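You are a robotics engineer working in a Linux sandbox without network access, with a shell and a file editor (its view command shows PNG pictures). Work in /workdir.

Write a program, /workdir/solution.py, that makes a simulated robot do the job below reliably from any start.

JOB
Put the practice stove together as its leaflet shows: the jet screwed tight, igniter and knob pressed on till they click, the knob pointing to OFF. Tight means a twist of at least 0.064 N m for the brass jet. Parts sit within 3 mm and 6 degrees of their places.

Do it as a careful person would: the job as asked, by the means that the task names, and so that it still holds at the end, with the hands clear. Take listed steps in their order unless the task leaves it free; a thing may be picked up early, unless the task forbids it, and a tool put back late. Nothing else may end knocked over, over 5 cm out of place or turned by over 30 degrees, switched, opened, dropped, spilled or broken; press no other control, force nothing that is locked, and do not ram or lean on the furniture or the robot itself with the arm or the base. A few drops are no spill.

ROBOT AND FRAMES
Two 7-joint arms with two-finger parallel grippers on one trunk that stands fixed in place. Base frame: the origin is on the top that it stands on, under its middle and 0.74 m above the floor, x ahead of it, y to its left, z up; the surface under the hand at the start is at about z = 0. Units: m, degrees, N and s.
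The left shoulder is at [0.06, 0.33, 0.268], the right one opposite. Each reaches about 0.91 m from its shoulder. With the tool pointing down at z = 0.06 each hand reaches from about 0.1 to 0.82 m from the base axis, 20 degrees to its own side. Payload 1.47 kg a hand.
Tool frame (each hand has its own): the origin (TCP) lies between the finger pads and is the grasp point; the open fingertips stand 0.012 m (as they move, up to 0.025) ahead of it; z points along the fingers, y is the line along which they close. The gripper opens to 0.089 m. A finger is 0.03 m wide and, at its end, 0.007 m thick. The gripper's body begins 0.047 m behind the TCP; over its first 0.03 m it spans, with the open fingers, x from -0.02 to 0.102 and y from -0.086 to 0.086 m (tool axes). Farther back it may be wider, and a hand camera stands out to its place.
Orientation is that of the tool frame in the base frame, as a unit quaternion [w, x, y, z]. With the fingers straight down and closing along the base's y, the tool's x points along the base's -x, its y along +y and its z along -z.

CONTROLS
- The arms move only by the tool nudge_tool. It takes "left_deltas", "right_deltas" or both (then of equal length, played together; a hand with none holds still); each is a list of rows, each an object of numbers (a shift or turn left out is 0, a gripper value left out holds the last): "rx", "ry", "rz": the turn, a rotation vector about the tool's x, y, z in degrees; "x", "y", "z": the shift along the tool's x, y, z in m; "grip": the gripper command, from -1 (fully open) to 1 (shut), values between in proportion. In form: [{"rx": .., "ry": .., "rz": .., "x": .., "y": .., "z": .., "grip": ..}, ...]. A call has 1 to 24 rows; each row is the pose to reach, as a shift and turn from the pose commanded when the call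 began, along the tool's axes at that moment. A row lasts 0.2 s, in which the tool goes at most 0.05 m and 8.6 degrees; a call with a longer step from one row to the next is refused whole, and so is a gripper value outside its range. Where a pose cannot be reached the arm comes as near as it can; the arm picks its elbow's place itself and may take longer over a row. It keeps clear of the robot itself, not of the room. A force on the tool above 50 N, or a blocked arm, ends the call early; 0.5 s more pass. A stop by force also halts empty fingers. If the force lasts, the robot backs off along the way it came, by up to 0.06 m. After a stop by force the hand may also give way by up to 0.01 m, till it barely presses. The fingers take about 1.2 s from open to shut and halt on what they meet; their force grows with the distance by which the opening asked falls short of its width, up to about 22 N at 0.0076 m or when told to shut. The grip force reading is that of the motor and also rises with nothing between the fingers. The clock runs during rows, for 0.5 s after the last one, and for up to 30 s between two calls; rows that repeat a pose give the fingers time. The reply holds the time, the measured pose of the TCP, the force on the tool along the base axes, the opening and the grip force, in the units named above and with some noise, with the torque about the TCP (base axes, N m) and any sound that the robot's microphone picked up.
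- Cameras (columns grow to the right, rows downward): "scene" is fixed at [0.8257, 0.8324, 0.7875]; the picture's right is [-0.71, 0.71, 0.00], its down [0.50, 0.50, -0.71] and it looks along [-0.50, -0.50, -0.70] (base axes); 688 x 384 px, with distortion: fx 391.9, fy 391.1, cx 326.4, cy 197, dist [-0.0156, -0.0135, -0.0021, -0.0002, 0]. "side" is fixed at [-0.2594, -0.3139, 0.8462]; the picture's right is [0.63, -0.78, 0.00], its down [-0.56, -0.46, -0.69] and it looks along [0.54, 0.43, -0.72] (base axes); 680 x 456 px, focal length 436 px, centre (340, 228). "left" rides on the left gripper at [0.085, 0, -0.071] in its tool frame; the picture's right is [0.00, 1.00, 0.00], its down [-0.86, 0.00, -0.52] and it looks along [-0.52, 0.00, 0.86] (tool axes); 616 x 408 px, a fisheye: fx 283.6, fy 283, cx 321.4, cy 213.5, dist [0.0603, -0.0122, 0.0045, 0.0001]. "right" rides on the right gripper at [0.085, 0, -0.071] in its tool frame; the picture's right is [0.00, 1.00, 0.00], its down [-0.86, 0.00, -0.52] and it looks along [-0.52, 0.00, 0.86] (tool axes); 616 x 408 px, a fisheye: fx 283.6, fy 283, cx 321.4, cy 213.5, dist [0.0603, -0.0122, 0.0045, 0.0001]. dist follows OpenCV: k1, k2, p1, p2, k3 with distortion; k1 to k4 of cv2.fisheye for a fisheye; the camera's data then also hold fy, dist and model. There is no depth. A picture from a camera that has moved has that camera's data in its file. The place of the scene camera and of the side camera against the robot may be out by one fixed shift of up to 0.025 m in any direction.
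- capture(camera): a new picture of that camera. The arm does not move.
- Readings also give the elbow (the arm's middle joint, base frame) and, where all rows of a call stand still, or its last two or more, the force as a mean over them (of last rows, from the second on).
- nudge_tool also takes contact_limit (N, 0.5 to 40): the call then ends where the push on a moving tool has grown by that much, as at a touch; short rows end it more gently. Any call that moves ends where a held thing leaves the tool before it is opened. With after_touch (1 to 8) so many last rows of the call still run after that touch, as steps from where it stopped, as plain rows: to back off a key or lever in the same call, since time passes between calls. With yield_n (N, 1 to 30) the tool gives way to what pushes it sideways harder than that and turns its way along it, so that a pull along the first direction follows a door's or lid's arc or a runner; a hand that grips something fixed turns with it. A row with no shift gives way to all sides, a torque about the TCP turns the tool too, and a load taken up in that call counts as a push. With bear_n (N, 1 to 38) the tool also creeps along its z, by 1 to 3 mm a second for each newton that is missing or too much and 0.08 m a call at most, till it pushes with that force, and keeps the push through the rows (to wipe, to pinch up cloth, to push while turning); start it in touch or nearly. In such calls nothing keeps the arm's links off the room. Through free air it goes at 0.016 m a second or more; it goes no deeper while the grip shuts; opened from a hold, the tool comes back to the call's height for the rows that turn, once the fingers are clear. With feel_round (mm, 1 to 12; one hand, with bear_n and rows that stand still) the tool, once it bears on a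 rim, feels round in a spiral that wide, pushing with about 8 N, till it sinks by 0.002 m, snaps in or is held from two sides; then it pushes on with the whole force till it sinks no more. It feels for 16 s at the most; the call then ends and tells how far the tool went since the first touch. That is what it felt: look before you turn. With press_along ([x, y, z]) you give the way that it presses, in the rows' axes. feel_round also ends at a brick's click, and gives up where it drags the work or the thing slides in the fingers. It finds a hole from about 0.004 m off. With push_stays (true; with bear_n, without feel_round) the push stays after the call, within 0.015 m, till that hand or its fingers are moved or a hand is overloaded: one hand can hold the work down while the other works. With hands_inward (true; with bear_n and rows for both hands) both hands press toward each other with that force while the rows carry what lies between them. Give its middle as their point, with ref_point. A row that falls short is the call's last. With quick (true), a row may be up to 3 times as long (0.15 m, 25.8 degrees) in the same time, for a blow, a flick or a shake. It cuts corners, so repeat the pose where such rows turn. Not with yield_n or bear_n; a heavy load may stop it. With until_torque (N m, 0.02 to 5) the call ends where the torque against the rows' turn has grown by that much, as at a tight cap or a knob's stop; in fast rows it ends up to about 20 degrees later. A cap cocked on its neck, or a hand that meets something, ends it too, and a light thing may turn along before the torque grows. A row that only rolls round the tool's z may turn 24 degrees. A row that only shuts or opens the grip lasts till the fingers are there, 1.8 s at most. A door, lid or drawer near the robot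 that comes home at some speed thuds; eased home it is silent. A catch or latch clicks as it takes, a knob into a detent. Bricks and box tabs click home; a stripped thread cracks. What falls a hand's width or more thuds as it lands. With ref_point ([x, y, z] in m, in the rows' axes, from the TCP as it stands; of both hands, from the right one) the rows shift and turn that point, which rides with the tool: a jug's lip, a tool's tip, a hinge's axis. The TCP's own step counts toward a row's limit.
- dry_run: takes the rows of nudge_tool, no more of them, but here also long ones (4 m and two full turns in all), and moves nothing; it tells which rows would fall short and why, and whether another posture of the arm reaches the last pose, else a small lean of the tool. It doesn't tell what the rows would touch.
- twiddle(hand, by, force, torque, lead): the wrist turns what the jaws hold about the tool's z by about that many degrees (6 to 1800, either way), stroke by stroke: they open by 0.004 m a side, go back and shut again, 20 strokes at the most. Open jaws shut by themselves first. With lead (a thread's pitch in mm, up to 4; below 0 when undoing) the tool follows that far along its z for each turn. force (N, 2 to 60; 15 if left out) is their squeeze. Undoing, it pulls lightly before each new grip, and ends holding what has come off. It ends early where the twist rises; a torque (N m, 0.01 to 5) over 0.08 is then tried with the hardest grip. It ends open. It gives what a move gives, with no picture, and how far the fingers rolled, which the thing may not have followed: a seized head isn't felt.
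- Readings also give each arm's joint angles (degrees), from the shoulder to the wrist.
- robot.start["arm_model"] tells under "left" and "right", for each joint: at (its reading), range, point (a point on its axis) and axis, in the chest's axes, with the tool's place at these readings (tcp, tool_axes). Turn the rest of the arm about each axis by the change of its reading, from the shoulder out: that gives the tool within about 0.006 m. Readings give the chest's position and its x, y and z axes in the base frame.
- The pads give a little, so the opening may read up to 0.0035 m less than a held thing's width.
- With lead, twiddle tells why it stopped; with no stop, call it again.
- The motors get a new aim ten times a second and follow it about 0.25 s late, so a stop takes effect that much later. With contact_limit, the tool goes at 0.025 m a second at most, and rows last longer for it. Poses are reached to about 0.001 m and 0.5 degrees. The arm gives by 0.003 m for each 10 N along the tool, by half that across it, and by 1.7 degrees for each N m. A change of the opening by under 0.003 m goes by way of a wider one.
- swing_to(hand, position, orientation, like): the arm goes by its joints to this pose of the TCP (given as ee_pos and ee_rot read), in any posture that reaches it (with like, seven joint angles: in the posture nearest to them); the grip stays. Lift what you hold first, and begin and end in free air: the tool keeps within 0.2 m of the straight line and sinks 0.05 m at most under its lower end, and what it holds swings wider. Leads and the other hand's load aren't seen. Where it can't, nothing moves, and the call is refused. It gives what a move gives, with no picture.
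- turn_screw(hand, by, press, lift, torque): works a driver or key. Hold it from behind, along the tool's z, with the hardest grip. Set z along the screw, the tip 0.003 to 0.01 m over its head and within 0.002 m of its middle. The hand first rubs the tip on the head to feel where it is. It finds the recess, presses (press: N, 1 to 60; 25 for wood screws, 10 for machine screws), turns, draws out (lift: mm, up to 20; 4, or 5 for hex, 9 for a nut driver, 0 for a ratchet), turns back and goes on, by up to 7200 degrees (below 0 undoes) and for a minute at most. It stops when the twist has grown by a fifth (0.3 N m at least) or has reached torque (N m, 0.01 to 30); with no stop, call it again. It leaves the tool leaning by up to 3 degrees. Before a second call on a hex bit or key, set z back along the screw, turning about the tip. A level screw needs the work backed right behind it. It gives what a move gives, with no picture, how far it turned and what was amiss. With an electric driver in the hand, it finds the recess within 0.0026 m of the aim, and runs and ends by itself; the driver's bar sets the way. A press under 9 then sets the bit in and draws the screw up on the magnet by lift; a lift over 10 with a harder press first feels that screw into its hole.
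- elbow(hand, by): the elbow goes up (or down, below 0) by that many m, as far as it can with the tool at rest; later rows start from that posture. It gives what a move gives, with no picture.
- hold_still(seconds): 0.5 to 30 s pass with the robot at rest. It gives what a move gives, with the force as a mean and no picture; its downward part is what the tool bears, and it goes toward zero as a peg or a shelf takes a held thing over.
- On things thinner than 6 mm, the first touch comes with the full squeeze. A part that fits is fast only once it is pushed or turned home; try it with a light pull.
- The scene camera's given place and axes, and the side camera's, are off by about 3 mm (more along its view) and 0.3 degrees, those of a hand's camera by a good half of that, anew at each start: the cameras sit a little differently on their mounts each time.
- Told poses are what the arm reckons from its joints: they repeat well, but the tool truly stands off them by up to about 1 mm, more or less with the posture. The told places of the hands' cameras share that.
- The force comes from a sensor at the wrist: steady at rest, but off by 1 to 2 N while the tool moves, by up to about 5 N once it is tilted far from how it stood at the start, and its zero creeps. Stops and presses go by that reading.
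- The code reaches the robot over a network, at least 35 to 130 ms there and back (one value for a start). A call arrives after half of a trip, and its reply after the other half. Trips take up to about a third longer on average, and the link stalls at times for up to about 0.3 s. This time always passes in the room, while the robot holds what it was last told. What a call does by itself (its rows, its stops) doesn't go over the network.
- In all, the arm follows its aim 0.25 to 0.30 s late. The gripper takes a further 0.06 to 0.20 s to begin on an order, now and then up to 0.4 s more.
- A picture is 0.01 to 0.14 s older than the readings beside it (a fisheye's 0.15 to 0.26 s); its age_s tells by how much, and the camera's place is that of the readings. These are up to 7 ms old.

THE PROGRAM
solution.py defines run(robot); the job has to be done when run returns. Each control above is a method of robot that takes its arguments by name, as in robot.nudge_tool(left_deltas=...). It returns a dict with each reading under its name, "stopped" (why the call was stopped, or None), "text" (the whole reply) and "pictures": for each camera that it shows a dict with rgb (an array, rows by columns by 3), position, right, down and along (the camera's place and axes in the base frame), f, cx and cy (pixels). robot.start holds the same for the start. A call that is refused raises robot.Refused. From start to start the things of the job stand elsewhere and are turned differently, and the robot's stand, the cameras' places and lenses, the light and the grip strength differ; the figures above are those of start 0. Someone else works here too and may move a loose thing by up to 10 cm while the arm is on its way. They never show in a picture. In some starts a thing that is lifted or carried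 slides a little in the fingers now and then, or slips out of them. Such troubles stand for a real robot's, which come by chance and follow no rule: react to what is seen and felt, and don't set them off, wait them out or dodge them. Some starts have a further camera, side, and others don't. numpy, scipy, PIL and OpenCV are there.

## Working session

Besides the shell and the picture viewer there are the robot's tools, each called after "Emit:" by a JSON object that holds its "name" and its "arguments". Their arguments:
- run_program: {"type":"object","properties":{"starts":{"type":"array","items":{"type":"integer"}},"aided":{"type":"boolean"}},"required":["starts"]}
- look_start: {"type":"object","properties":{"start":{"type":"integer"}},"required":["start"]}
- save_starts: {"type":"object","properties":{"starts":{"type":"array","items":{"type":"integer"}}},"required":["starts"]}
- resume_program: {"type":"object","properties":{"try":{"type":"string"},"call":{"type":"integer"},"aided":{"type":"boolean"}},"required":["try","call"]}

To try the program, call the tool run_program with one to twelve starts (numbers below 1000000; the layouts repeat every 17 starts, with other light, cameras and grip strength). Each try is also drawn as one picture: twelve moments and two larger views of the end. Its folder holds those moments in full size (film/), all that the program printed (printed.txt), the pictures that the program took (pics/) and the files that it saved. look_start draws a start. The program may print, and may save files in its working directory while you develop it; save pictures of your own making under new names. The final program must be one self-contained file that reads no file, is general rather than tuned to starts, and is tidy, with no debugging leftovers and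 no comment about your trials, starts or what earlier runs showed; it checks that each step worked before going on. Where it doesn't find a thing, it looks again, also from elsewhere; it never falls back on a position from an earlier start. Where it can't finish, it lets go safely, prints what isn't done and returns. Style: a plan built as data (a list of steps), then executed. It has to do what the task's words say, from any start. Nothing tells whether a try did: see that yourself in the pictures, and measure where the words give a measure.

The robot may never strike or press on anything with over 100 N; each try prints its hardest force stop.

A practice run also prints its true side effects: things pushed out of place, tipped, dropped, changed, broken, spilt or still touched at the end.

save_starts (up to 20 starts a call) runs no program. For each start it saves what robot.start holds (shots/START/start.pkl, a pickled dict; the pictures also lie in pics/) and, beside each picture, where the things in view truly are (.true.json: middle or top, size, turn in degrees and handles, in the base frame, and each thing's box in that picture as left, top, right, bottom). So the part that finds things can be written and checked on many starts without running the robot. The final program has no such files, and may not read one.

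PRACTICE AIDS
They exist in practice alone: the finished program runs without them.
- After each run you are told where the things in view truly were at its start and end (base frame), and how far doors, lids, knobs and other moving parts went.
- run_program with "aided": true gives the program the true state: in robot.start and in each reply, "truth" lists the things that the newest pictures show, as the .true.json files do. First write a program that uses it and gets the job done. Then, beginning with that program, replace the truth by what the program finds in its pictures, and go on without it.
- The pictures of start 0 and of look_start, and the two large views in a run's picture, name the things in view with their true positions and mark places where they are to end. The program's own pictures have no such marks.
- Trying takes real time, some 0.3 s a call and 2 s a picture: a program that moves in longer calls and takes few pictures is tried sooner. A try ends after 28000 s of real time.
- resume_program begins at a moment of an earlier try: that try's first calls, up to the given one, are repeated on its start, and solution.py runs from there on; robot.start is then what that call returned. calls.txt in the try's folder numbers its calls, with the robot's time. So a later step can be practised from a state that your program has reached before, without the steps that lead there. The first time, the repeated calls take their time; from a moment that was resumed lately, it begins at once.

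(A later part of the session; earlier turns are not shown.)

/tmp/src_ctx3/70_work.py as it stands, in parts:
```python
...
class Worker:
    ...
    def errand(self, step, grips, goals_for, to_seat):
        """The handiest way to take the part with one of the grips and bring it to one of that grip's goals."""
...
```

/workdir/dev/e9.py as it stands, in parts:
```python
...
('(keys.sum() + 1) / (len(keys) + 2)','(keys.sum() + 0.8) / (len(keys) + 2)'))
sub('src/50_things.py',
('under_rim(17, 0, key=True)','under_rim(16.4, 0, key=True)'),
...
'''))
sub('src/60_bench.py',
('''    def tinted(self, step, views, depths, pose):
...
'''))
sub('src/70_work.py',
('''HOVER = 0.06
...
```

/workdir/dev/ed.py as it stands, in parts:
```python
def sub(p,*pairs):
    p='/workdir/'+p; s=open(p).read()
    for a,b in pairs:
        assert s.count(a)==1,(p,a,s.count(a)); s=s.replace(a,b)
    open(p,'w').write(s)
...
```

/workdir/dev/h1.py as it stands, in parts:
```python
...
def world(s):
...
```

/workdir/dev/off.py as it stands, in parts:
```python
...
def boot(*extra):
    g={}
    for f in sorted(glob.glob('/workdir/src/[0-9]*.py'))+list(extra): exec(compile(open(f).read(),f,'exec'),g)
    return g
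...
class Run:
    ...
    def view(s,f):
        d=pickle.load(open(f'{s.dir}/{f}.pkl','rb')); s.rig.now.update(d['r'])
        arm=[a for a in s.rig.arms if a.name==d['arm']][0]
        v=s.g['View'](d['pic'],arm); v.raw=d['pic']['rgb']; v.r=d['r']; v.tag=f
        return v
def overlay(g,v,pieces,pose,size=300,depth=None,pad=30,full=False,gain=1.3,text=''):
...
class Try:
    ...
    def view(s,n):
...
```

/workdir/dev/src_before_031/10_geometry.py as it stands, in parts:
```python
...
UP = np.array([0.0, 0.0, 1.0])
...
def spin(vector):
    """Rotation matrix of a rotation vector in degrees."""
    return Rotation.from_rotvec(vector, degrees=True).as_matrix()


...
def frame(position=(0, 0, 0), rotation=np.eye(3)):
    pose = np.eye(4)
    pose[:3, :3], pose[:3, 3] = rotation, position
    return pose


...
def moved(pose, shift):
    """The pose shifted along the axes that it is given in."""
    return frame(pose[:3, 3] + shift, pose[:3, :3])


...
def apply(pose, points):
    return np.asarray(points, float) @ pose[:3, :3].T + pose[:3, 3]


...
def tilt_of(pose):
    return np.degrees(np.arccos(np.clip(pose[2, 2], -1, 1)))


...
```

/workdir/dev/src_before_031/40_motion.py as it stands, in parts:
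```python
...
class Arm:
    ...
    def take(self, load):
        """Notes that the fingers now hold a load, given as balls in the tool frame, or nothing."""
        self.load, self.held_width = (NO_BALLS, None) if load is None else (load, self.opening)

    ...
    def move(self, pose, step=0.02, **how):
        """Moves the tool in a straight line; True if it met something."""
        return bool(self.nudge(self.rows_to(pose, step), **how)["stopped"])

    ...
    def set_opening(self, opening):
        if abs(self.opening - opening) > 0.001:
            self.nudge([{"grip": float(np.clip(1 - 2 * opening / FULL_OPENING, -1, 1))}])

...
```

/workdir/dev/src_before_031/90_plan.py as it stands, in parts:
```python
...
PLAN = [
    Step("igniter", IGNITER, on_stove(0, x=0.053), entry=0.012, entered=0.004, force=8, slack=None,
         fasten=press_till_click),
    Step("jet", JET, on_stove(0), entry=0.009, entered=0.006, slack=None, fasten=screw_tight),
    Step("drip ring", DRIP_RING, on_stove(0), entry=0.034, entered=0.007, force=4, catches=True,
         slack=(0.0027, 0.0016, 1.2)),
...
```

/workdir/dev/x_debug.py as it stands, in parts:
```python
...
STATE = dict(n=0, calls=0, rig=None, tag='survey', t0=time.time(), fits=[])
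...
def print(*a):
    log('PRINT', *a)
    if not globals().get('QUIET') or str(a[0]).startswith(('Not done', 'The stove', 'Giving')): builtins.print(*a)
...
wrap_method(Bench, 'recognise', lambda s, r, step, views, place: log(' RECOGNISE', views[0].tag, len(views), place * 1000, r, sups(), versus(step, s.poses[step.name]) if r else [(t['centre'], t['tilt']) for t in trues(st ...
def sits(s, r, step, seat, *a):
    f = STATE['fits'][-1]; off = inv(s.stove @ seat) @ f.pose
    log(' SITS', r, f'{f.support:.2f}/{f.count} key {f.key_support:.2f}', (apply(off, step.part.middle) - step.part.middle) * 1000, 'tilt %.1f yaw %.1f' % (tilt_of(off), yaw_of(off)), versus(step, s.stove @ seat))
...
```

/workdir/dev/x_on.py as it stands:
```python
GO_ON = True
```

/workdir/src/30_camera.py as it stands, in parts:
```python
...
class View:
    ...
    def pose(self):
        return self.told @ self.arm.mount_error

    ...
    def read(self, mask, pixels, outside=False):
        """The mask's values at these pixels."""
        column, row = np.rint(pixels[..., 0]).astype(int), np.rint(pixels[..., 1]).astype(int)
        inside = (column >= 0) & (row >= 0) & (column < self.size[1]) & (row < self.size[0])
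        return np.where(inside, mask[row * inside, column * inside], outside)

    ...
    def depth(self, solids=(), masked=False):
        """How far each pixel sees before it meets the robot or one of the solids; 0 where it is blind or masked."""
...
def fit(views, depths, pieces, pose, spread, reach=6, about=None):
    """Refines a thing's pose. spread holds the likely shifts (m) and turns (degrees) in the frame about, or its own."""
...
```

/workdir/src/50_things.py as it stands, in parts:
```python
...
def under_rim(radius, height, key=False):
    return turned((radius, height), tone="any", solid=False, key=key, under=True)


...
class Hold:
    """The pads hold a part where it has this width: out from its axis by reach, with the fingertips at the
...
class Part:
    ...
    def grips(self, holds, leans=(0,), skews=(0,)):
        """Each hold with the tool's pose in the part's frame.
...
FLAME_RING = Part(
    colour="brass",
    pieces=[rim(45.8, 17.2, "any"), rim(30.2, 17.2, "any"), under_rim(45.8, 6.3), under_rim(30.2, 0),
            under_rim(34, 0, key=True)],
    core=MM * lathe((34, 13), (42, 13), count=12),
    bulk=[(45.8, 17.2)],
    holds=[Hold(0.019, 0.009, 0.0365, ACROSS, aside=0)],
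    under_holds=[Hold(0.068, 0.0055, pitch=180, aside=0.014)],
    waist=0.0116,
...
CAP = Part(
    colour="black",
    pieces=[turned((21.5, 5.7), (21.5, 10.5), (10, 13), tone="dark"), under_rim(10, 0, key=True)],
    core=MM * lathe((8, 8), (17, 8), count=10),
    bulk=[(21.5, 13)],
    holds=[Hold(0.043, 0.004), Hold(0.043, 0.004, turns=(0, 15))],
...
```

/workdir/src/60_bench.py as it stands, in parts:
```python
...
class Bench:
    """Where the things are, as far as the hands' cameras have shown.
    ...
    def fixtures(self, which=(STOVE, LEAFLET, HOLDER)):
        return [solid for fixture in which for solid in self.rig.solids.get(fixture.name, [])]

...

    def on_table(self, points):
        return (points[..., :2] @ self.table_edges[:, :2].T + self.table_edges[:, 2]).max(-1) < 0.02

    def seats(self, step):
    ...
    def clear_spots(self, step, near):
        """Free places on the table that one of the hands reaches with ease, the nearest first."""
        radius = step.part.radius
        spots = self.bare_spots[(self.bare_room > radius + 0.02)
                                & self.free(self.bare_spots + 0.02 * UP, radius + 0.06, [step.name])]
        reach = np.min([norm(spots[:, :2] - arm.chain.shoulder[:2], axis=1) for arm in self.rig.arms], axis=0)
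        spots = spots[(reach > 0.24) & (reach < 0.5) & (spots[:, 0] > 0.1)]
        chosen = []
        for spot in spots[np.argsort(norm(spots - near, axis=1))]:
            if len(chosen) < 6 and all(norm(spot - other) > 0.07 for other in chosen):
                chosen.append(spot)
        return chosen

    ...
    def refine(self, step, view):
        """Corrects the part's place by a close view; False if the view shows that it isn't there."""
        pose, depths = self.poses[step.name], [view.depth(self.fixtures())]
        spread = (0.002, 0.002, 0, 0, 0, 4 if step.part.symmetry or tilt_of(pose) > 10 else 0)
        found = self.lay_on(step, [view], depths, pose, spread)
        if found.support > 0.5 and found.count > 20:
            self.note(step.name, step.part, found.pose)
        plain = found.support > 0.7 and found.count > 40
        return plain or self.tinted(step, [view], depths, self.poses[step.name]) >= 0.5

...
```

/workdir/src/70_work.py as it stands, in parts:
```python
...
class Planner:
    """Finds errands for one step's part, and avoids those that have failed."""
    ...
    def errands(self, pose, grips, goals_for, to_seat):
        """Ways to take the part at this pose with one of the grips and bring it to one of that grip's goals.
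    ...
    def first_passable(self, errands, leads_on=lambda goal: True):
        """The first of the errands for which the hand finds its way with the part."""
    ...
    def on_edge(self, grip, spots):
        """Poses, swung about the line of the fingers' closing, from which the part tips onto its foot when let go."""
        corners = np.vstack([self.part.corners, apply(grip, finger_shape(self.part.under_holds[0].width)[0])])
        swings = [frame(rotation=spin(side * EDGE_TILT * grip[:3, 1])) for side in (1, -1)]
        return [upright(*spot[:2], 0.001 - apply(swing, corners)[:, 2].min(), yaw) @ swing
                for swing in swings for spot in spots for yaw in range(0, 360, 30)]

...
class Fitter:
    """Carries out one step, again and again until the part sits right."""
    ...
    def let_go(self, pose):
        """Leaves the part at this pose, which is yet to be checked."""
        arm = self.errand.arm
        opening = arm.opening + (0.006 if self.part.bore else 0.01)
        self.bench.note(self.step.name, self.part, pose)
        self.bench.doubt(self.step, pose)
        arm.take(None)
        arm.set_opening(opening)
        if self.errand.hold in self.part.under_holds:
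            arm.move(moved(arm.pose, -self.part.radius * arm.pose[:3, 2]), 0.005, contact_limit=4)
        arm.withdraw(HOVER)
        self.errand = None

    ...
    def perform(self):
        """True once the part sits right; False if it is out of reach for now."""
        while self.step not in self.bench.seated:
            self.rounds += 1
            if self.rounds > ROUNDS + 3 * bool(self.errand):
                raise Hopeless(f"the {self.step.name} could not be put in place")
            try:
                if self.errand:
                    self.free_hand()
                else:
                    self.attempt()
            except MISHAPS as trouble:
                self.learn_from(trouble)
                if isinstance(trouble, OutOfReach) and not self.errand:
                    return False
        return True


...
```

```bash
cd /workdir/runs; for s in 88 87; do echo "######## $s"; sed -n '/===== flame ring real/,/===== pan prong 1/p' 031_start$s/log.txt | grep -v -E "guesses|stove [01]" | sed -E 's/^\[([0-9]+) [0-9]+s\]/\1/; s/q \[.*\] lean/lean/; s/stopped in row ([0-9]+).*/stop \1/' | cut -c1-170 | head -130; done
```

```text
######## 88
534 ===== flame ring real 1129
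534  FLIP plan ('left', array([330. , 640. ,  49.9]), np.float64(68.0))
540  refine 118_flame-ring_pick True 0.71/280 | truth-est [0.  0.5 0.4] tilt 0 vs 0.0
540  FLIP plan ('left', array([330. , 640. ,  49.9]), np.float64(68.0))
545  refine 119_flame-ring_pick True 0.76/213 | truth-est [0.9 0.8 0.4] tilt 0 vs 0.0
550  grip 120_flame-ring_pick 0.48/208 max 0.92 open 15.5 moved [ 7.9 -0.8 -4.3] [-0.5  0.3  2.8] | truth-est [1.5 1.6 0.5] tilt 2 vs 2.4
553     swing_to {} stopped (left hand): the held thing left the tool; the commanded pose is now the measured  []
553   DROP at [240.5 620.   76.8] open 0.0 stopped (left hand): the held thing left the tool; the comma
553 PRINT flame ring: it slipped out of the fingers
569   way up: 0 key 0.40 -> 0 key 0.40; other 0.23
569  RECOGNISE 121_flame-ring_close_in 3 [189.7 604.7  30. ] True 0.51/1051 | truth-est [0.4 0.7 0.4] tilt 0 vs 0.0
569  FLIP plan ('left', array([210. , 640. ,  49.9]), np.float64(67.99999999999999))
576  refine 124_flame-ring_pick True 0.65/209 | truth-est [1.4 3.2 0.4] tilt 0 vs 0.0
581  grip 125_flame-ring_pick 0.40/209 max 0.58 open 16.1 moved [ 3.2 -0.8  0.7] [ 2.3  0.3 -0.8] | truth-est [6.4 7.6 2.9] tilt 1 vs 2.3
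588  grip 126_flame-ring_bring 0.50/218 max 0.87 open 15.2 moved [ 5.8  1.8 -7. ] [-3.8 -3.9 -2. ] | truth-est [ 0.5  0.1 -0.7] tilt 104 vs 104.1
593     nudge_tool {'contact_limit': 3} stop 12
609   way up: 180 key 0.66 -> 180 key 0.66; other 0.40
609  RECOGNISE 127_flame-ring_close_in 3 [205.9 647.1  30. ] True 0.75/677 | truth-est [0.1 0.7 0.4] tilt 180 vs 180.0
609  plan left spot [300.  640.   43.6] from [171.9 675.3  17.2] lean 118 w 68 reach 0 tool tilt 62 goal tilt 75
617  refine 130_flame-ring_pick True 0.84/491 | truth-est [0.3 0.4 0.4] tilt 180 vs 180.0
622  grip 131_flame-ring_pick 0.75/428 max 0.78 open 69.8 moved [-0.1 -0.4  0.6] [ 0.4 -0.4  0.3] | truth-est [0.  0.2 1. ] tilt 180 vs 179.3
628  grip 132_flame-ring_bring 0.81/426 max 0.83 open 69.8 moved [ 0.2  0.2 -0.1] [-0.3  0.3 -0.1] | truth-est [0.7 0.8 0.4] tilt 75 vs 75.2
632     nudge_tool {'contact_limit': 3} stop 12
634     nudge_tool {'contact_limit': 4} stop 4
647   way up: 95 key 0.57 -> 95 key 0.57; other 0.54
647  RECOGNISE 133_flame-ring_close_in 3 [295.8 632.8  30. ] True 0.44/763 | truth-est [-2.6 -3.5 -0.9] tilt 90 vs 95.0
647  plan left spot [270.  490.   17.2] from [305.9 641.9  47.7] lean 165 w 68 reach 0 tool tilt 72 goal tilt 180
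647 slow plan 23
653     nudge_tool {'contact_limit': 4}  ['left hand out of reach, approached as far as the arm can: row 12 (row 12: the arm is stretched; short by 0.005']
656  refine 136_flame-ring_pick True 0.44/553 | truth-est [-2.6 -3.5 -0.9] tilt 90 vs 95.0
658 PRINT flame ring: the fingers did not close on it
660     nudge_tool {}  ['left hand out of reach, approached as far as the arm can: row 3 (row 3: the arm is stretched; short by 0.003 m']
673   way up: 90 key 0.56 -> 90 key 0.56; other 0.43
673  RECOGNISE 137_flame-ring_close_in 3 [301.6 634.5  30. ] True 0.55/504 | truth-est [ 0.1 -0.   1. ] tilt 90 vs 90.2
673  plan left spot [120.  640.   17.2] from [303.6 631.8  44.1] lean 150 w 68 reach 0 tool tilt 64 goal tilt 180
673 slow plan 29
682  refine 140_flame-ring_pick True 0.56/501 | truth-est [-0. -0.  1.] tilt 90 vs 90.2
687  grip 141_flame-ring_pick 0.57/458 max 0.57 open 70.1 moved [-0.4  0.4 -0.8] [ 0.6 -1.4  0.2] | truth-est [-0.3 -0.2  0.8] tilt 90 vs 91.3
694  grip 142_flame-ring_bring 0.71/449 max 0.71 open 70.1 moved [-1.  -1.1  2.2] [-0.5  2.2 -0.9] | truth-est [0.2 2.9 0.5] tilt 179 vs 178.8
698     nudge_tool {'contact_limit': 3} stop 12
712   way up: 180 key 0.70 -> 180 key 0.70; other 0.40
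712  RECOGNISE 143_flame-ring_close_in 3 [120.  640.    8.6] True 0.71/743 | truth-est [-0.  -0.1  0.4] tilt 180 vs 180.0
712  plan left spot [210.  640.   43.6] from [120.  642.1  17.2] lean 140 w 68 reach 0 tool tilt 40 goal tilt 75
719  refine 146_flame-ring_pick True 0.60/463 | truth-est [0.5 2.  0.4] tilt 180 vs 180.0
722     nudge_tool {} stop 4
722   DROP at [120.8 641.8  56.8] open 36.3 stop 4
722 PRINT flame ring: it slipped out of the fingers
735   way up: 180 key 0.67 -> 180 key 0.67; other 0.40
735  RECOGNISE 147_flame-ring_close_in 3 [119.7 639.5  18.2] True 0.66/719 | truth-est [ 0.7 -0.1  0.4] tilt 180 vs 180.0
735  plan left spot [210.  640.   43.6] from [114.3 642.1  17.2] lean 140 w 68 reach 0 tool tilt 40 goal tilt 75
742  refine 150_flame-ring_pick True 0.64/453 | truth-est [2.3 2.8 0.4] tilt 180 vs 180.0
747  grip 151_flame-ring_pick 0.71/448 max 0.71 open 69.1 moved [ 2.9 -0.2 -3.5] [ 0.  -0.1 -0.1] | truth-est [-0.8 -1.1 -0.9] tilt 180 vs 179.9
757  grip 152_flame-ring_bring 0.76/446 max 0.76 open 69.1 moved [ 0.3  0.8 -0.3] [ 0.1 -0.2  0.4] | truth-est [ 1.  -0.6 -0.9] tilt 75 vs 75.0
761     nudge_tool {'contact_limit': 3} stop 12
777   way up: 0 key 0.40 -> 0 key 0.40; other 0.16
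777  RECOGNISE 153_flame-ring_close_in 3 [214.2 632.8  30. ] True 0.49/1035 | truth-est [0.3 0.2 0.4] tilt 0 vs 0.0
777 PRINT flame ring: neither hand can get at it as it seems to lie
777 ===== flame ring real 2068
786   way up: 0 key 0.40 -> 0 key 0.40; other 0.18
786  RECOGNISE 156_flame-ring_close_in 3 [217.7 629.8   8.6] True 0.48/1115 | truth-est [0.5 0.3 0.4] tilt 0 vs 0.0
786 PRINT flame ring: neither hand can get at it as it seems to lie
786 ===== flame ring real 2436
794   way up: 0 key 0.40 -> 0 key 0.40; other 0.10
794  RECOGNISE 159_flame-ring_close_in 3 [217.5 629.7   8.6] True 0.46/1116 | truth-est [0.5 0.2 0.4] tilt 0 vs 0.0
794 PRINT flame ring: neither hand can get at it as it seems to lie
794 ===== flame ring real 2763
802   way up: 0 key 0.40 -> 0 key 0.40; other 0.12
802  RECOGNISE 162_flame-ring_close_in 3 [217.5 629.8   8.6] True 0.47/1115 | truth-est [0.4 0.2 0.4] tilt 0 vs 0.0
802 PRINT flame ring: neither hand can get at it as it seems to lie
802 ===== flame ring real 3062
802 PRINT SKIPPED flame ring the flame ring could not be put in place
802 ===== flame ring cover real 3062
802  FLIP plan ('right', array([ 300. , -410. ,   49.8]), np.float64(68.0))
807  refine 165_flame-ring-cover_pick True 0.86/279 | truth-est [ 1.7 -2.2  1.1] tilt 0 vs 0.0
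807  FLIP plan ('right', array([ 300. , -410. ,   49.8]), np.float64(68.0))
812  refine 166_flame-ring-cover_pick True 0.47/227 | truth-est [ 1.7 -2.2  1.1] tilt 0 vs 0.0
814 PRINT flame ring cover: the fingers did not close on it
827   way up: 0 key 0.40 -> 0 key 0.40; other 0.00
827  RECOGNISE 167_flame-ring-cover_close_in 3 [ 314.3 -234.8    4.9] True 0.49/1032 | truth-est [0.1 0.8 0.3] tilt 0 vs 0.1
827  FLIP plan ('right', array([ 300. , -410. ,   49.8]), np.float64(68.0))
831     nudge_tool {'contact_limit': 4} stop 13
833  refine 170_flame-ring-cover_pick True 0.90/254 | truth-est [0.3 1.5 0.3] tilt 0 vs 0.1
833 PRINT flame ring cover: the fingers did not get down to it
835  FLIP plan ('left', array([270. , 460. ,  49.8]), np.float64(68.0))
842     nudge_tool {'contact_limit': 4} stop 12
844  refine 171_flame-ring-cover_pick True 0.86/255 | truth-est [-0.4  0.3  0.3] tilt 0 vs 0.1
844 PRINT flame ring cover: the fingers did not get down to it
846  FLIP plan ('left', array([270. , 460. ,  49.8]), np.float64(68.0))
850     nudge_tool {'contact_limit': 4} stop 13
852  refine 172_flame-ring-cover_pick True 0.88/250 | truth-est [-0.1  0.8  0.3] tilt 0 vs 0.1
852 PRINT flame ring cover: the fingers did not get down to it
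854  FLIP plan ('left', array([ 300. , -410. ,   49.8]), np.float64(68.0))
863  refine 173_flame-ring-cover_pick True 0.69/229 | truth-est [-0.1  1.   0.3] tilt 0 vs 0.1
865 PRINT flame ring cover: the fingers did not close on it
883   way up: 0 key 0.40 -> 0 key 0.40; other 0.00
883  RECOGNISE 174_flame-ring-cover_close_in 3 [ 320.1 -241.     5.7] True 0.49/1025 | truth-est [0.5 0.8 1.1] tilt 0 vs 0.0
883  FLIP plan ('left', array([ 300. , -410. ,   49.8]), np.float64(68.00000000000001))
894  refine 177_flame-ring-cover_pick True 0.62/218 | truth-est [-2.4  2.4  1.1] tilt 0 vs 0.0
896 PRINT flame ring cover: the fingers did not close on it
913   way up: 0 key 0.40 -> 0 key 0.40; other 0.00
913  RECOGNISE 178_flame-ring-cover_close_in 3 [ 315.4 -239.4    4.9] True 0.48/1033 | truth-est [0.2 0.7 0.3] tilt 0 vs 0.1
913  FLIP plan ('right', array([ 300. , -410. ,   49.8]), np.float64(46.00000000000003))
924  refine 181_flame-ring-cover_pick True 0.84/283 | truth-est [ 0.2 -1.2  0.3] tilt 0 vs 0.1
926 PRINT flame ring cover: the fingers did not close on it
929 PRINT SKIPPED flame ring cover the flame ring cover could not be put in place
929 ===== crown real 3304
929  FLIP plan None
929  plan right seat from [480. -77.   0.] lean 0 w 40 reach 0 tool tilt 0 goal tilt 0
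938  refine 182_crown_pick True 0.91/211 | truth-est [0.6 0.5 0. ] tilt 0 vs 0.0
938  plan right seat from [479.4 -78.5   0. ] lean 0 w 40 reach 0 tool tilt 0 goal tilt 0
942  refine 183_crown_pick True 0.87/159 | truth-est [ 0.8 -0.   0. ] tilt 0 vs 0.0
947  grip 184_crown_pick 0.83/211 max 0.83 open 38.7 moved [-0.1 -0.4  0.5] [-0.2 -0.6 -0. ] | truth-est [ 0.6 -0.2  0.1] tilt 0 vs 0.6
953  grip 185_crown_bring 0.89/210 max 0.92 open 38.7 moved [ 0.2  0.1 -0.3] [ 0.2  1.4 -0. ] | truth-est [1.  1.  0.5] tilt 0 vs 0.9
957  insert True [-0.   0.9 -0.1]
965   way up: 1 key 0.40 -> 1 key 0.40; other 0.01
965  SITS True 0.65/462 key 0.01 [ 0.1  0.4 -1.2] tilt 179.2 yaw -0.0 | truth-est [0.1 0.8 0. ] tilt 0 vs 0.0
965 ===== crown cap real 3366
965  FLIP plan None
965  plan right seat from [ 429. -431.    0.] lean 0 w 43 reach 0 tool tilt 0 goal tilt 0
971  refine 188_crown-cap_pick True 1.00/86 | truth-est [ 0.8 -0.3  0.5] tilt 0 vs 0.0
971  plan right seat from [ 428.2 -430.7    0. ] lean 0 w 43 reach 0 tool tilt 0 goal tilt 0
976  refine 189_crown-cap_pick True 1.00/114 | truth-est [ 0.7 -0.4  0.5] tilt 0 vs 0.0
981  grip 190_crown-cap_pick 1.00/78 max 1.00 open 42.5 moved [ 0.1 -0.1 -0.5] [ 0.1 -0.4 -0. ] | truth-est [ 0.8  0.7 -0.4] tilt 0 vs 0.4
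992  grip 191_crown-cap_bring 0.91/81 max 0.91 open 42.5 moved [-0.2  0.1  0.4] [-0.1  0.2  0. ] | truth-est [0.5 0.3 0.3] tilt 0 vs 0.4
996     nudge_tool {'contact_limit': 3} stop 8
996  insert True [ 0.3 -1.  -0.1]
1004   way up: 5 key 0.40 -> 5 key 0.40; other 0.01
1004  SITS False 0.34/255 key 0.01 [ 0.4 -1.   2.3] tilt 175.4 yaw -0.1 | truth-est [0.1 0.7 0.5] tilt 0 vs 0.0
1012   way up: 1 key 0.40 -> 1 key 0.40; other 0.01
1012  SITS True 0.44/381 key 0.01 [ 0.4 -0.4  3. ] tilt 179.2 yaw -0.6 | truth-est [0.2 0.7 0.5] tilt 0 vs 0.0
######## 87
580 ===== flame ring real 1238
580  FLIP plan ('left', array([450. , 640. ,  49.9]), np.float64(68.0))
585  refine 129_flame-ring_pick True 0.82/279 | truth-est [0.3 0.8 0.4] tilt 0 vs 0.0
585  FLIP plan ('left', array([450. , 640. ,  49.9]), np.float64(68.0))
590  refine 130_flame-ring_pick True 0.81/203 | truth-est [3.2 3.2 0.4] tilt 0 vs 0.0
595  grip 131_flame-ring_pick 0.42/208 max 0.53 open 16.5 moved [ 3.4 -0.6 -0. ] [ 1.5  0.2 -0.7] | truth-est [9.2 3.6 2.8] tilt 1 vs 1.5
601  grip 132_flame-ring_bring 0.82/247 max 0.82 open 16.5 moved [ 6.   1.5 -9.1] [-4.3 -0.5 -2.1] | truth-est [ 1.3  0.1 -0.2] tilt 108 vs 108.0
603     nudge_tool {'contact_limit': 3} stop 12
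608     nudge_tool {}  ['heard: thud']
609     nudge_tool {}  ['heard: thud']
619  RECOGNISE 133_flame-ring_close_in 3 [445.9 647.1  30. ] False none [([0.433, 0.585, -0.731], 0)]
673  RECOGNISE 148_flame-ring_close_in 3 [398.2 -61.1  54.5] False 0.14/247 max 0.39 [([0.433, 0.585, -0.731], 0)]
685  RECOGNISE 151_flame-ring_close_in 3 [ 498.7 -227.8   47.7] False 0.26/364 max 0.26 [([0.433, 0.585, -0.731], 0)]
694  RECOGNISE 154_flame-ring_close_in 3 [ 509.6 -292.8  130.7] False 0.25/321 max 0.35 [([0.433, 0.585, -0.731], 0)]
703  RECOGNISE 157_flame-ring_close_in 3 [372.9 -50.5  52.2] False 0.13/279 max 0.27 [([0.433, 0.585, -0.731], 0)]
712  RECOGNISE 160_flame-ring_close_in 3 [ 398.7 -235.2   44.4] False 0.17/204 max 0.40 [([0.433, 0.585, -0.731], 0)]
721  RECOGNISE 163_flame-ring_close_in 3 [ 481.9 -220.6  118.2] False 0.23/333 max 0.36 [([0.433, 0.585, -0.731], 0)]
764  RECOGNISE 174_flame-ring_close_in 3 [ 401.4 -276.6   46.4] False 0.27/328 max 0.35 [([0.433, 0.585, -0.731], 0)]
773  RECOGNISE 177_flame-ring_close_in 3 [ 471.5 -295.2   37.1] False 0.22/302 max 0.26 [([0.433, 0.585, -0.731], 0)]
782  RECOGNISE 180_flame-ring_close_in 3 [ 492.5 -220.3  115.1] False 0.22/255 max 0.30 [([0.433, 0.585, -0.731], 0)]
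791  RECOGNISE 183_flame-ring_close_in 3 [357.8 -49.1  39.6] False 0.08/793 max 0.18 [([0.433, 0.585, -0.731], 0)]
802  RECOGNISE 186_flame-ring_close_in 3 [ 462.5 -166.9   36.4] False 0.14/447 max 0.22 [([0.433, 0.585, -0.731], 0)]
811  RECOGNISE 189_flame-ring_close_in 3 [ 510.8 -240.6  114.1] False 0.28/329 max 0.35 [([0.433, 0.585, -0.731], 0)]
811 PRINT SKIPPED flame ring the flame ring is not to be seen
811 ===== flame ring cover real 1964
811  FLIP plan ('right', array([ 540. , -440. ,   49.8]), np.float64(68.00000000000001))
815  refine 192_flame-ring-cover_pick True 0.85/269 | truth-est [-1.5  2.3  1.1] tilt 0 vs 0.0
815  FLIP plan ('right', array([ 540. , -440. ,   49.8]), np.float64(68.00000000000001))
820  refine 193_flame-ring-cover_pick True 0.68/219 | truth-est [-2.5  3.1  1.1] tilt 0 vs 0.0
822 PRINT flame ring cover: the fingers did not close on it
835   way up: 0 key 0.40 -> 0 key 0.40; other 0.01
835  RECOGNISE 194_flame-ring-cover_close_in 3 [ 325.5 -227.1    4.9] True 0.49/1000 | truth-est [0.7 0.6 1.1] tilt 0 vs 0.0
835  FLIP plan ('left', array([390. , 580. ,  49.8]), np.float64(68.0))
846  refine 197_flame-ring-cover_pick True 0.64/213 | truth-est [-2.6  0.9  1.1] tilt 0 vs 0.0
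848 PRINT flame ring cover: the fingers did not close on it
864   way up: 0 key 0.40 -> 0 key 0.40; other 0.00
864  RECOGNISE 198_flame-ring-cover_close_in 3 [ 325.6 -218.9    4.9] True 0.49/1008 | truth-est [ 0.9 -0.1  0.3] tilt 0 vs 0.1
864  FLIP plan ('right', array([ 540. , -440. ,   49.8]), np.float64(68.00000000000001))
873  refine 201_flame-ring-cover_pick True 0.65/219 | truth-est [-0.4  1.1  0.3] tilt 0 vs 0.1
875 PRINT flame ring cover: the fingers did not close on it
889   way up: 0 key 0.40 -> 0 key 0.40; other 0.00
889  RECOGNISE 202_flame-ring-cover_close_in 3 [ 321.4 -216.1    5.7] True 0.49/1000 | truth-est [ 0.7 -0.   0.2] tilt 0 vs 0.2
889  FLIP plan ('left', array([330. , 640. ,  49.8]), np.float64(67.99999999999999))
900  refine 205_flame-ring-cover_pick True 0.65/223 | truth-est [ 1.4 -0.9  0.2] tilt 0 vs 0.2
902 PRINT flame ring cover: the fingers did not close on it
919   way up: 0 key 0.40 -> 0 key 0.40; other 0.00
919  RECOGNISE 206_flame-ring-cover_close_in 3 [ 318.6 -209.1    5.8] True 0.49/1005 | truth-est [0.6 0.2 0.2] tilt 0 vs 0.1
919  FLIP plan ('left', array([210. , 520. ,  49.8]), np.float64(46.00000000000003))
929  refine 209_flame-ring-cover_pick True 0.82/278 | truth-est [0.9 0.3 0.2] tilt 0 vs 0.1
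931 PRINT flame ring cover: the fingers did not close on it
947   way up: 0 key 0.40 -> 0 key 0.40; other 0.00
947  RECOGNISE 210_flame-ring-cover_close_in 3 [ 316.1 -203.3    5.8] True 0.49/1001 | truth-est [0.3 0.  1.1] tilt 0 vs 0.0
947  FLIP plan ('right', array([ 540. , -440. ,   49.8]), np.float64(46.0))
959  refine 213_flame-ring-cover_pick True 0.87/275 | truth-est [-0.  -1.6  1.1] tilt 0 vs 0.0
961 PRINT flame ring cover: the fingers did not close on it
980   way up: 0 key 0.40 -> 0 key 0.40; other 0.01
980  RECOGNISE 214_flame-ring-cover_close_in 3 [ 309.  -203.4    4.9] True 0.50/1003 | truth-est [0.8 0.8 1.1] tilt 0 vs 0.0
980  FLIP plan ('left', array([390. , 580. ,  49.8]), np.float64(68.00000000000001))
986 REFUSED swing_to swing_to was refused: it found no way there; nothing moved [ 83.  35.   0. 106. 111. -35. 113.]
986 PRINT flame ring cover: the hand finds no way to it
988 PRINT SKIPPED flame ring cover the flame ring cover could not be put in place
988 ===== crown real 2496
988  FLIP plan None
988  plan right seat from [ 333. -368.    0.] lean 0 w 40 reach 0 tool tilt 0 goal tilt 0
995  refine 217_crown_pick True 0.78/207 | truth-est [ 0.7 -0.1  0. ] tilt 0 vs 0.0
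995  plan right seat from [ 332.3 -367.9    0. ] lean 0 w 40 reach 0 tool tilt 0 goal tilt 0
999  refine 218_crown_pick True 0.68/276 | truth-est [ 0.5 -0.4  0. ] tilt 0 vs 0.0
1004  grip 219_crown_pick 0.89/208 max 0.89 open 39.6 moved [-0.5 -0.2  0.3] [ 0. -1.  0.] | truth-est [0.8 0.7 0.8] tilt 0 vs 1.0
1014  grip 220_crown_bring 0.80/206 max 0.82 open 39.6 moved [-0.1  0.1  0.5] [-0.9  2.2  0. ] | truth-est [0.  0.6 0.8] tilt 0 vs 1.4
1018  insert True [-0.1 -0.1 -0.3]
1027   way up: 1 key 0.40 -> 1 key 0.40; other 0.01
1027  SITS True 0.65/455 key 0.01 [ 0.3  0.3 -0.9] tilt 179.2 yaw 0.5 | truth-est [0.2 0.4 0. ] tilt 0 vs 0.0
1027 ===== crown cap real 2564
1027  FLIP plan None
1027  plan right seat from [ 378. -467.    0.] lean 0 w 43 reach 0 tool tilt 0 goal tilt 0
1033  refine 223_crown-cap_pick True 1.00/83 | truth-est [0.  0.3 0.5] tilt 0 vs 0.0
1033  plan right seat from [ 379.  -467.3    0. ] lean 0 w 43 reach 0 tool tilt 0 goal tilt 0
1037  refine 224_crown-cap_pick True 0.88/111 | truth-est [0.  0.4 0.5] tilt 0 vs 0.0
1042  grip 225_crown-cap_pick 1.00/77 max 1.00 open 42.9 moved [-0.2 -0.2  0.3] [ 0.1 -0.2 -0. ] | truth-est [0.5 0.4 0.6] tilt 0 vs 0.3
1051  grip 226_crown-cap_bring 0.91/67 max 0.91 open 42.9 moved [-0.  -0.2  0.1] [ 0.  -0.4 -0. ] | truth-est [-0.4  0.7  0. ] tilt 0 vs 0.6
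1055     nudge_tool {'contact_limit': 3} stop 9
1055  insert True [-0.2  0.4 -0.4]
1063   way up: 6 key 0.40 -> 6 key 0.40; other 0.01
1063  SITS False 0.43/246 key 0.01 [-0.3  1.2  2.6] tilt 177.0 yaw -0.3 | truth-est [-0.6  1.4  0.5] tilt 0 vs 0.0
1072   way up: 4 key 0.40 -> 4 key 0.40; other 0.01
1072  SITS True 0.44/371 key 0.01 [-0.5  1.   3.2] tilt 178.0 yaw 0.2 | truth-est [-0.7  1.5  0.5] tilt 0 vs 0.0
1072 ===== pan prong 1 real 2647
```

```bash
cd /workdir/runs; for s in 84 85 86 89; do echo "######## $s"; sed -n '/===== flame ring real/,/===== flame ring cover/p' 031_start$s/log.txt | grep -v -E "guesses|stove [01]|=====" | sed -E 's/^\[([0-9]+) [0-9]+s\]/\1/; s/q \[.*\] lean/lean/; s/stopped in row ([0-9]+).*/stop \1/; s/np.float64//; s/_flame-ring//' | cut -c1-150 | awk '/neither hand/{exit} {print}' | tail -n +5 | head -42; done
```

```text
######## 84
618  grip 131_pick 0.92/217 max 0.92 open 16.8 moved [-3.7  0.1 -9.9] [ 4.  -0.7 -1.7] | truth-est [ 0.  -2.7 -1.1] tilt 0 vs 1.0
629  grip 132_bring 0.84/213 max 0.86 open 16.8 moved [-2.4 -1.  -0.2] [ 0.7  0.7 -0. ] | truth-est [ 1.2 -0.6  0.5] tilt 107 vs 108.1
634     nudge_tool {'contact_limit': 3} stop 12
650   way up: 180 key 0.49 -> 180 key 0.49; other 0.40
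650  RECOGNISE 133_close_in 3 [ 427.1 -534.1   30. ] True 0.65/690 | truth-est [-1.1 -0.3  0.4] tilt 180 vs 180.0
650  plan right spot [ 420.  -530.    43.6] from [ 455.1 -533.7   17.2] lean 140 w 68 reach 0 tool tilt 40 goal tilt 75
658  refine 136_pick True 0.51/447 | truth-est [ 3.1 -2.9  0.4] tilt 180 vs 180.0
660     nudge_tool {} stop 1
660 PRINT flame ring: the fingers did not close on it
674   way up: 180 key 0.53 -> 180 key 0.53; other 0.40
674  RECOGNISE 137_close_in 3 [ 450.9 -531.1    8.6] True 0.64/744 | truth-est [-0.8  0.2  0.4] tilt 180 vs 180.0
674  plan right spot [ 420.  -530.    43.6] from [ 460.8 -563.2   17.2] lean 140 w 68 reach 0 tool tilt 40 goal tilt 75
682  refine 140_pick True 0.51/445 | truth-est [ 3.5 -2.4  0.4] tilt 180 vs 180.0
682 PRINT flame ring: the fingers did not get down to it
684  plan right spot [ 420.  -530.    43.6] from [ 456.5 -560.6   17.2] lean 118 w 68 reach 0 tool tilt 62 goal tilt 75
691  refine 141_pick True 0.86/488 | truth-est [0.8 0.6 0.4] tilt 180 vs 180.0
696  grip 142_pick 0.74/420 max 0.79 open 69.6 moved [-0.1  0.2  0.4] [0.4 0.4 0.3] | truth-est [ 1.1 -0.3  0.2] tilt 180 vs 179.4
702  grip 143_bring 0.73/423 max 0.76 open 69.6 moved [ 0.  -1.4 -1.8] [ 0.1 -2.6  0.6] | truth-est [-0.8 -0.5 -0.3] tilt 75 vs 73.0
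705     nudge_tool {'contact_limit': 3} stop 12
720   way up: 0 key 0.40 -> 0 key 0.40; other 0.01
720  RECOGNISE 144_close_in 3 [ 412.8 -525.8   30. ] True 0.44/1023 | truth-est [-0.6 -0.3  0.4] tilt 0 vs 0.0
######## 85
587  grip 129_pick 0.40/211 max 0.89 open 16.6 moved [ 7.4 -1.6 -7. ] [ 2.6 -0.3  2.6] | truth-est [ 0.7  1.2 -0.1] tilt 0 vs 0.4
593  grip 130_bring 0.95/235 max 0.95 open 16.6 moved [-0.9  0.6  0.5] [ 0.2  0.3 -0.1] | truth-est [0.2 0.7 1.9] tilt 108 vs 108.2
614   way up: 180 key 0.65 -> 180 key 0.65; other 0.40
614  RECOGNISE 131_close_in 3 [127.1 734.1  30. ] True 0.71/694 | truth-est [-0.1 -0.3  0.4] tilt 180 vs 180.0
614  plan left spot [ 540.  -290.    43.6] from [172.1 740.3  17.2] lean 140 w 68 reach 0 tool tilt 40 goal tilt 75
622  refine 134_pick True 0.35/460 | truth-est [-0.1 -0.3  0.4] tilt 180 vs 180.0
627  grip 135_pick 0.61/423 max 0.61 open 69.5 moved [-0.8 -0.6  0. ] [-0.4  0.4 -0.3] | truth-est [0.4 0.3 0.2] tilt 180 vs 179.6
645  grip 136_bring 0.67/421 max 0.67 open 69.5 moved [-1.5 -0.   0.3] [ 0.2 -0.2 -0.1] | truth-est [0.3 0.3 2.2] tilt 75 vs 74.6
666   way up: 0 key 0.40 -> 0 key 0.40; other 0.01
666  RECOGNISE 137_close_in 3 [ 548.3 -290.    30. ] True 0.45/1026 | truth-est [1.  0.  0.4] tilt 0 vs 0.0
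######## 86
744  grip 130_pick 0.46/210 max 0.87 open 16.6 moved [ 6.6 -1.  -5.7] [ 2.2 -0.1  2.4] | truth-est [1.3 2.8 0.5] tilt 0 vs 0.1
751  grip 131_bring 0.83/238 max 0.89 open 16.6 moved [ 0.  -0.6 -1.7] [1.  0.5 1.6] | truth-est [-1.   0.6  3.2] tilt 108 vs 108.2
771   way up: 180 key 0.67 -> 180 key 0.67; other 0.40
771  RECOGNISE 132_close_in 3 [308.2 640.   30. ] True 0.70/701 | truth-est [-1.  -0.4  0.4] tilt 180 vs 180.0
771  plan left spot [300.  640.   43.6] from [359.  633.4  17.2] lean 140 w 68 reach 0 tool tilt 40 goal tilt 75
779  refine 135_pick True 0.67/455 | truth-est [1.4 1.5 0.4] tilt 180 vs 180.0
784  grip 136_pick 0.68/437 max 0.68 open 69.8 moved [ 0.5  0.7 -0.8] [0.5 0.6 0.4] | truth-est [0.3 0.5 0.4] tilt 180 vs 179.3
794  grip 137_bring 0.71/446 max 0.71 open 69.8 moved [ 1.  -0.5 -1.6] [-0.4 -0.7 -0.2] | truth-est [-0.6 -0.7 -0.4] tilt 75 vs 75.3
798     nudge_tool {'contact_limit': 3} stop 12
813   way up: 0 key 0.40 -> 0 key 0.40; other 0.01
813  RECOGNISE 138_close_in 3 [304.2 632.8  30. ] True 0.43/1036 | truth-est [-1.   0.1  0.4] tilt 0 vs 0.0
######## 89
587  grip 131_pick 0.53/206 max 0.84 open 16.4 moved [ 5.2 -0.9 -3.8] [ 1.9 -0.7  1.9] | truth-est [2.8 5.  0.7] tilt 0 vs 0.6
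595  grip 132_bring 0.77/229 max 0.83 open 16.4 moved [ 0.9 -0.6 -2.1] [1.8 0.6 1.9] | truth-est [1.1 0.3 3. ] tilt 108 vs 108.2
615   way up: 180 key 0.64 -> 180 key 0.64; other 0.40
615  RECOGNISE 133_close_in 3 [278.2 610.   30. ] True 0.64/687 | truth-est [-1.  -0.2  0.4] tilt 180 vs 180.0
615  plan left spot [ 360.  -320.    43.6] from [322.  598.2  17.2] lean 140 w 68 reach 0 tool tilt 40 goal tilt 75
622  refine 136_pick True 0.60/445 | truth-est [0.5 1.3 0.4] tilt 180 vs 180.0
627  grip 137_pick 0.63/421 max 0.63 open 69.2 moved [ 0.9  0.  -0.3] [-0.4  0.6  0.1] | truth-est [0.7 1.5 0.9] tilt 180 vs 179.6
638  grip 138_bring 0.65/426 max 0.65 open 69.2 moved [-1.5 -0.8  0.1] [ 0.1 -0.1 -0.2] | truth-est [0.3 0.1 2. ] tilt 75 vs 74.4
657   way up: 0 key 0.40 -> 0 key 0.40; other 0.10
657  RECOGNISE 139_close_in 3 [ 355.8 -327.2   30. ] True 0.46/1056 | truth-est [-0.7  0.   0.4] tilt 0 vs 0.0
```

```bash
cd /workdir/dev; cat > v4.py <<'EOF'
from off import *
import cv2
g=boot(); globals().update(g); np.set_printoptions(precision=1,suppress=True,linewidth=200)
ims=[]
for run,n in (('031_start84',133),('031_start84',137),('031_start85',131),('031_start86',132),('031_start89',133),('031_start88',143)):
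    t=Try(g,run); V=[t.view(n+k) for k in range(3)]; D=[v.depth(t.bench.fixtures()) for v in V]; part=FLAME_RING
    T=[x for x in V[0].r['truth'] if x['name']=='brass flame ring'][0]
    P=frame(T['centre'],spin((180,0,0)))@frame(-part.middle); base=part.pieces[:-1]; f=fit(V,D,base,P,(.002,.002,.002,3,3,0))
    print(run,'%.2f'%f.support,(apply(f.pose,part.middle)-T['centre'])*1000,' '.join('%.1f:%.2f'%(r,fit(V,D,base+[under_rim(r,0,True)],f.pose,(.001,.001,.001,2,2,0),3).key_support) for r in np.arange(33.2,36,.3)))
    if len(ims)<2 or run=='031_start85': ims.append(np.hstack([overlay(g,v,part.pieces,f.pose,400) for v in V]))
cv2.imwrite('../v/a.png',np.vstack(ims[1:]))
EOF
OMP_NUM_THREADS=1 python3 v4.py
```

```text
031_start84 0.92 [1.  0.3 0.1] 33.2:0.34 33.5:0.53 33.8:0.52 34.1:0.48 34.4:0.42 34.7:0.46 35.0:0.37 35.3:0.34 35.6:0.30 35.9:0.26
031_start84 0.92 [ 0.8 -0.2 -0.3] 33.2:0.34 33.5:0.45 33.8:0.52 34.1:0.52 34.4:0.41 34.7:0.39 35.0:0.32 35.3:0.33 35.6:0.36 35.9:0.28
031_start85 0.99 [ 0.1  0.4 -0.1] 33.2:0.49 33.5:0.73 33.8:0.70 34.1:0.62 34.4:0.38 34.7:0.24 35.0:0.24 35.3:0.31 35.6:0.43 35.9:0.37
031_start86 0.95 [0.9 0.4 0.2] 33.2:0.42 33.5:0.65 33.8:0.70 34.1:0.67 34.4:0.57 34.7:0.34 35.0:0.22 35.3:0.25 35.6:0.34 35.9:0.37
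031_start89 0.92 [ 1.   0.2 -0. ] 33.2:0.52 33.5:0.70 33.8:0.68 34.1:0.63 34.4:0.49 34.7:0.34 35.0:0.22 35.3:0.26 35.6:0.35 35.9:0.32
031_start88 0.95 [ 0.   0.1 -0.2] 33.2:0.58 33.5:0.78 33.8:0.76 34.1:0.68 34.4:0.53 34.7:0.19 35.0:0.11 35.3:0.26 35.6:0.48 35.9:0.40
```

View /workdir/v/a.png

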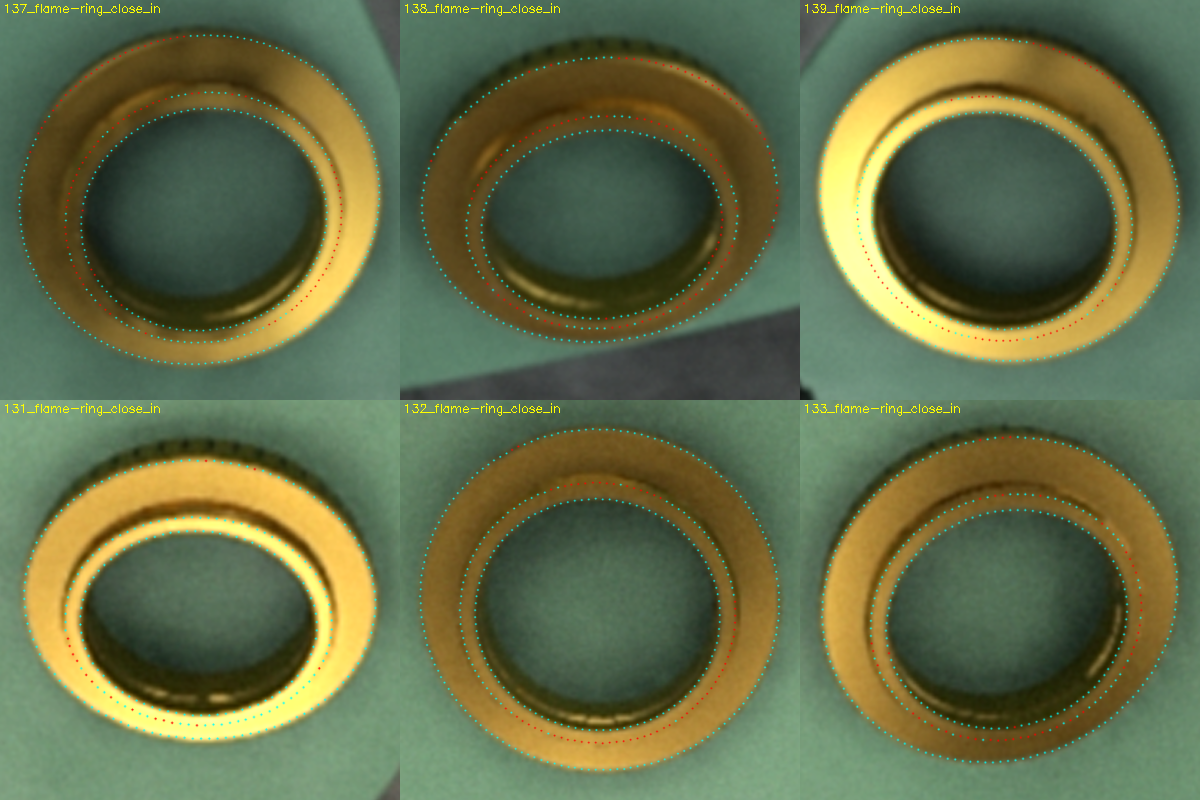

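```bash
cd /workdir/dev; cat > e10.py <<'EOF'
from ed import *
sub('src/50_things.py',
('under_rim(34, 0, key=True)','under_rim(33.8, 0, key=True)'),
('Hold(0.068, 0.0055','Hold(0.069, 0.0055'))
sub('src/60_bench.py',
('''    def on_table(self, points):
        return (points[..., :2] @ self.table_edges[:, :2].T + self.table_edges[:, 2]).max(-1) < 0.02
''','''    def on_table(self, points, margin=0.0):
        return (points[..., :2] @ self.table_edges[:, :2].T + self.table_edges[:, 2]).max(-1) < 0.02 - margin
'''),
('''        spots = self.bare_spots[(self.bare_room > radius + 0.02)
''','''        spots = self.bare_spots[(self.bare_room > radius + 0.02) & self.on_table(self.bare_spots, 0.11)
'''),
('''        spread = (0.002, 0.002, 0, 0, 0, 4 if step.part.symmetry or tilt_of(pose) > 10 else 0)
''','''        grazing = view.pose[2, 3] - pose[2, 3] < 0.06
        spread = (0.002, 0.002, 0.001 * grazing, 0, 0, 4 if step.part.symmetry or tilt_of(pose) > 10 else 0)
'''))
sub('src/70_work.py',
('''            arm.move(moved(arm.pose, -self.part.radius * arm.pose[:3, 2]), 0.005, contact_limit=4)
''','''            arm.move(moved(arm.pose, -1.4 * self.part.radius * arm.pose[:3, 2] * (1, 1, 0)), 0.005, contact_limit=4)
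'''),
('''                if isinstance(trouble, OutOfReach) and not self.errand:
                    return False
''','''                if isinstance(trouble, OutOfReach) and not self.errand:
                    self.rounds += 4
                    return False
'''))
sub('dev/x_debug.py',
('''    f = STATE['fits'][-1]; off''','''    f = STATE['found']; off'''),
('''def sits(s, r''','''_way = Bench.which_way_up
def which_way_up(self, step, views, depths, found):
    r = STATE['found'] = _way(self, step, views, depths, found)
    if step.part.waist: log('  way up: %.0f key %.2f -> %.0f key %.2f; other %.2f' % (tilt_of(found.pose), found.key_support, tilt_of(r.pose), r.key_support, STATE['fits'][-1].key_support))
    return r
Bench.which_way_up = which_way_up
def sits(s, r'''))
EOF
python3 e10.py
cat > x_flip.py <<'EOF'


# ---- development only: turns flat parts upside down on purpose, to practise the recovery
QUIET = GO_ON = True
ROUNDS = 12
ONLY = ('burner', 'flame', 'crown')
FLIPPED = {'flame ring'}
def flip_errand(self):
    global EDGE_TILT
    part = self.part; pose = self.bench.poses[self.step.name]; self.wrist_may_flip, self.spare = False, 0.014
    spots = self.bench.clear_spots(self.step, pose[:3, 3])
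    for lean, tilt, lift in ([(-20, 110, .012), (-20, 110, .03)] if part.bore else [(-35, 116, .02), (-35, 116, .035)] if part is CAP else [(-40, 132, .03), (-40, 132, .045)]):
        EDGE_TILT = tilt
        try: e = self.first_passable(self.errands(pose, part.grips(part.holds[:1], (lean,)), lambda grip: [moved(p, lift * UP) for p in self.on_edge(grip, spots)], False))
        finally: EDGE_TILT = 75
        if e: return e
_plan = Planner.plan
def plan(self):
    if self.part.waist and self.step.name not in FLIPPED:
        e = flip_errand(self) if len(self.failed) < 2 else None
        log(' FLIP plan', e and (e.arm.name, e.goal[:3, 3] * 1000, 180 - tilt_of(e.goal @ e.planned)))
        if e: e.flip = True; return e
        FLIPPED.add(self.step.name); self.failed = []
    return _plan(self)
Planner.plan = plan
_let_go = Fitter.let_go
def let_go(self, pose):
    if getattr(self.errand, 'flip', False):
        FLIPPED.add(self.step.name); arm = self.errand.arm
        arm.take(None); arm.set_opening(arm.opening + 0.014)
        arm.move(moved(arm.pose, -1.4 * self.part.radius * arm.pose[:3, 2] * (1, 1, 0)), 0.005, contact_limit=4)
    _let_go(self, pose)
Fitter.let_go = let_go
EOF
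cat > h9.py <<'EOF'
from h1 import *
src=open('x_flip.py').read(); exec(src[src.index('def flip_errand'):src.index('_plan = ')],g)
for s in (16,2):
    rig,b,W,log=world(s)
    for st in PLAN[5:8]:
        e=g['flip_errand'](Planner(b,st)); print(s,st.name,e and (e.arm.name,e.goal[:3,3]*1000,180-tilt_of(e.goal@e.planned)),flush=True)
EOF
OMP_NUM_THREADS=1 timeout 500 python3 h9.py
```

```text
Traceback (most recent call last):
  File "/workdir/dev/h9.py", line 6, in <module>
    e=g['flip_errand'](Planner(b,st)); print(s,st.name,e and (e.arm.name,e.goal[:3,3]*1000,180-tilt_of(e.goal@e.planned)),flush=True)
  File "<string>", line 4, in flip_errand
  File "/workdir/src/60_bench.py", line 74, in clear_spots
    spots = self.bare_spots[(self.bare_room > radius + 0.02) & self.on_table(self.bare_spots, 0.11)
                                                               ~~~~~~~~~~~~~^^^^^^^^^^^^^^^^^^^^^^^
  File "/workdir/src/60_bench.py", line 59, in on_table
    return (points[..., :2] @ self.table_edges[:, :2].T + self.table_edges[:, 2]).max(-1) < 0.02 - margin
                              ~~~~~~~~~~~~~~~~^^^^^^^
TypeError: 'NoneType' object is not subscriptable
```

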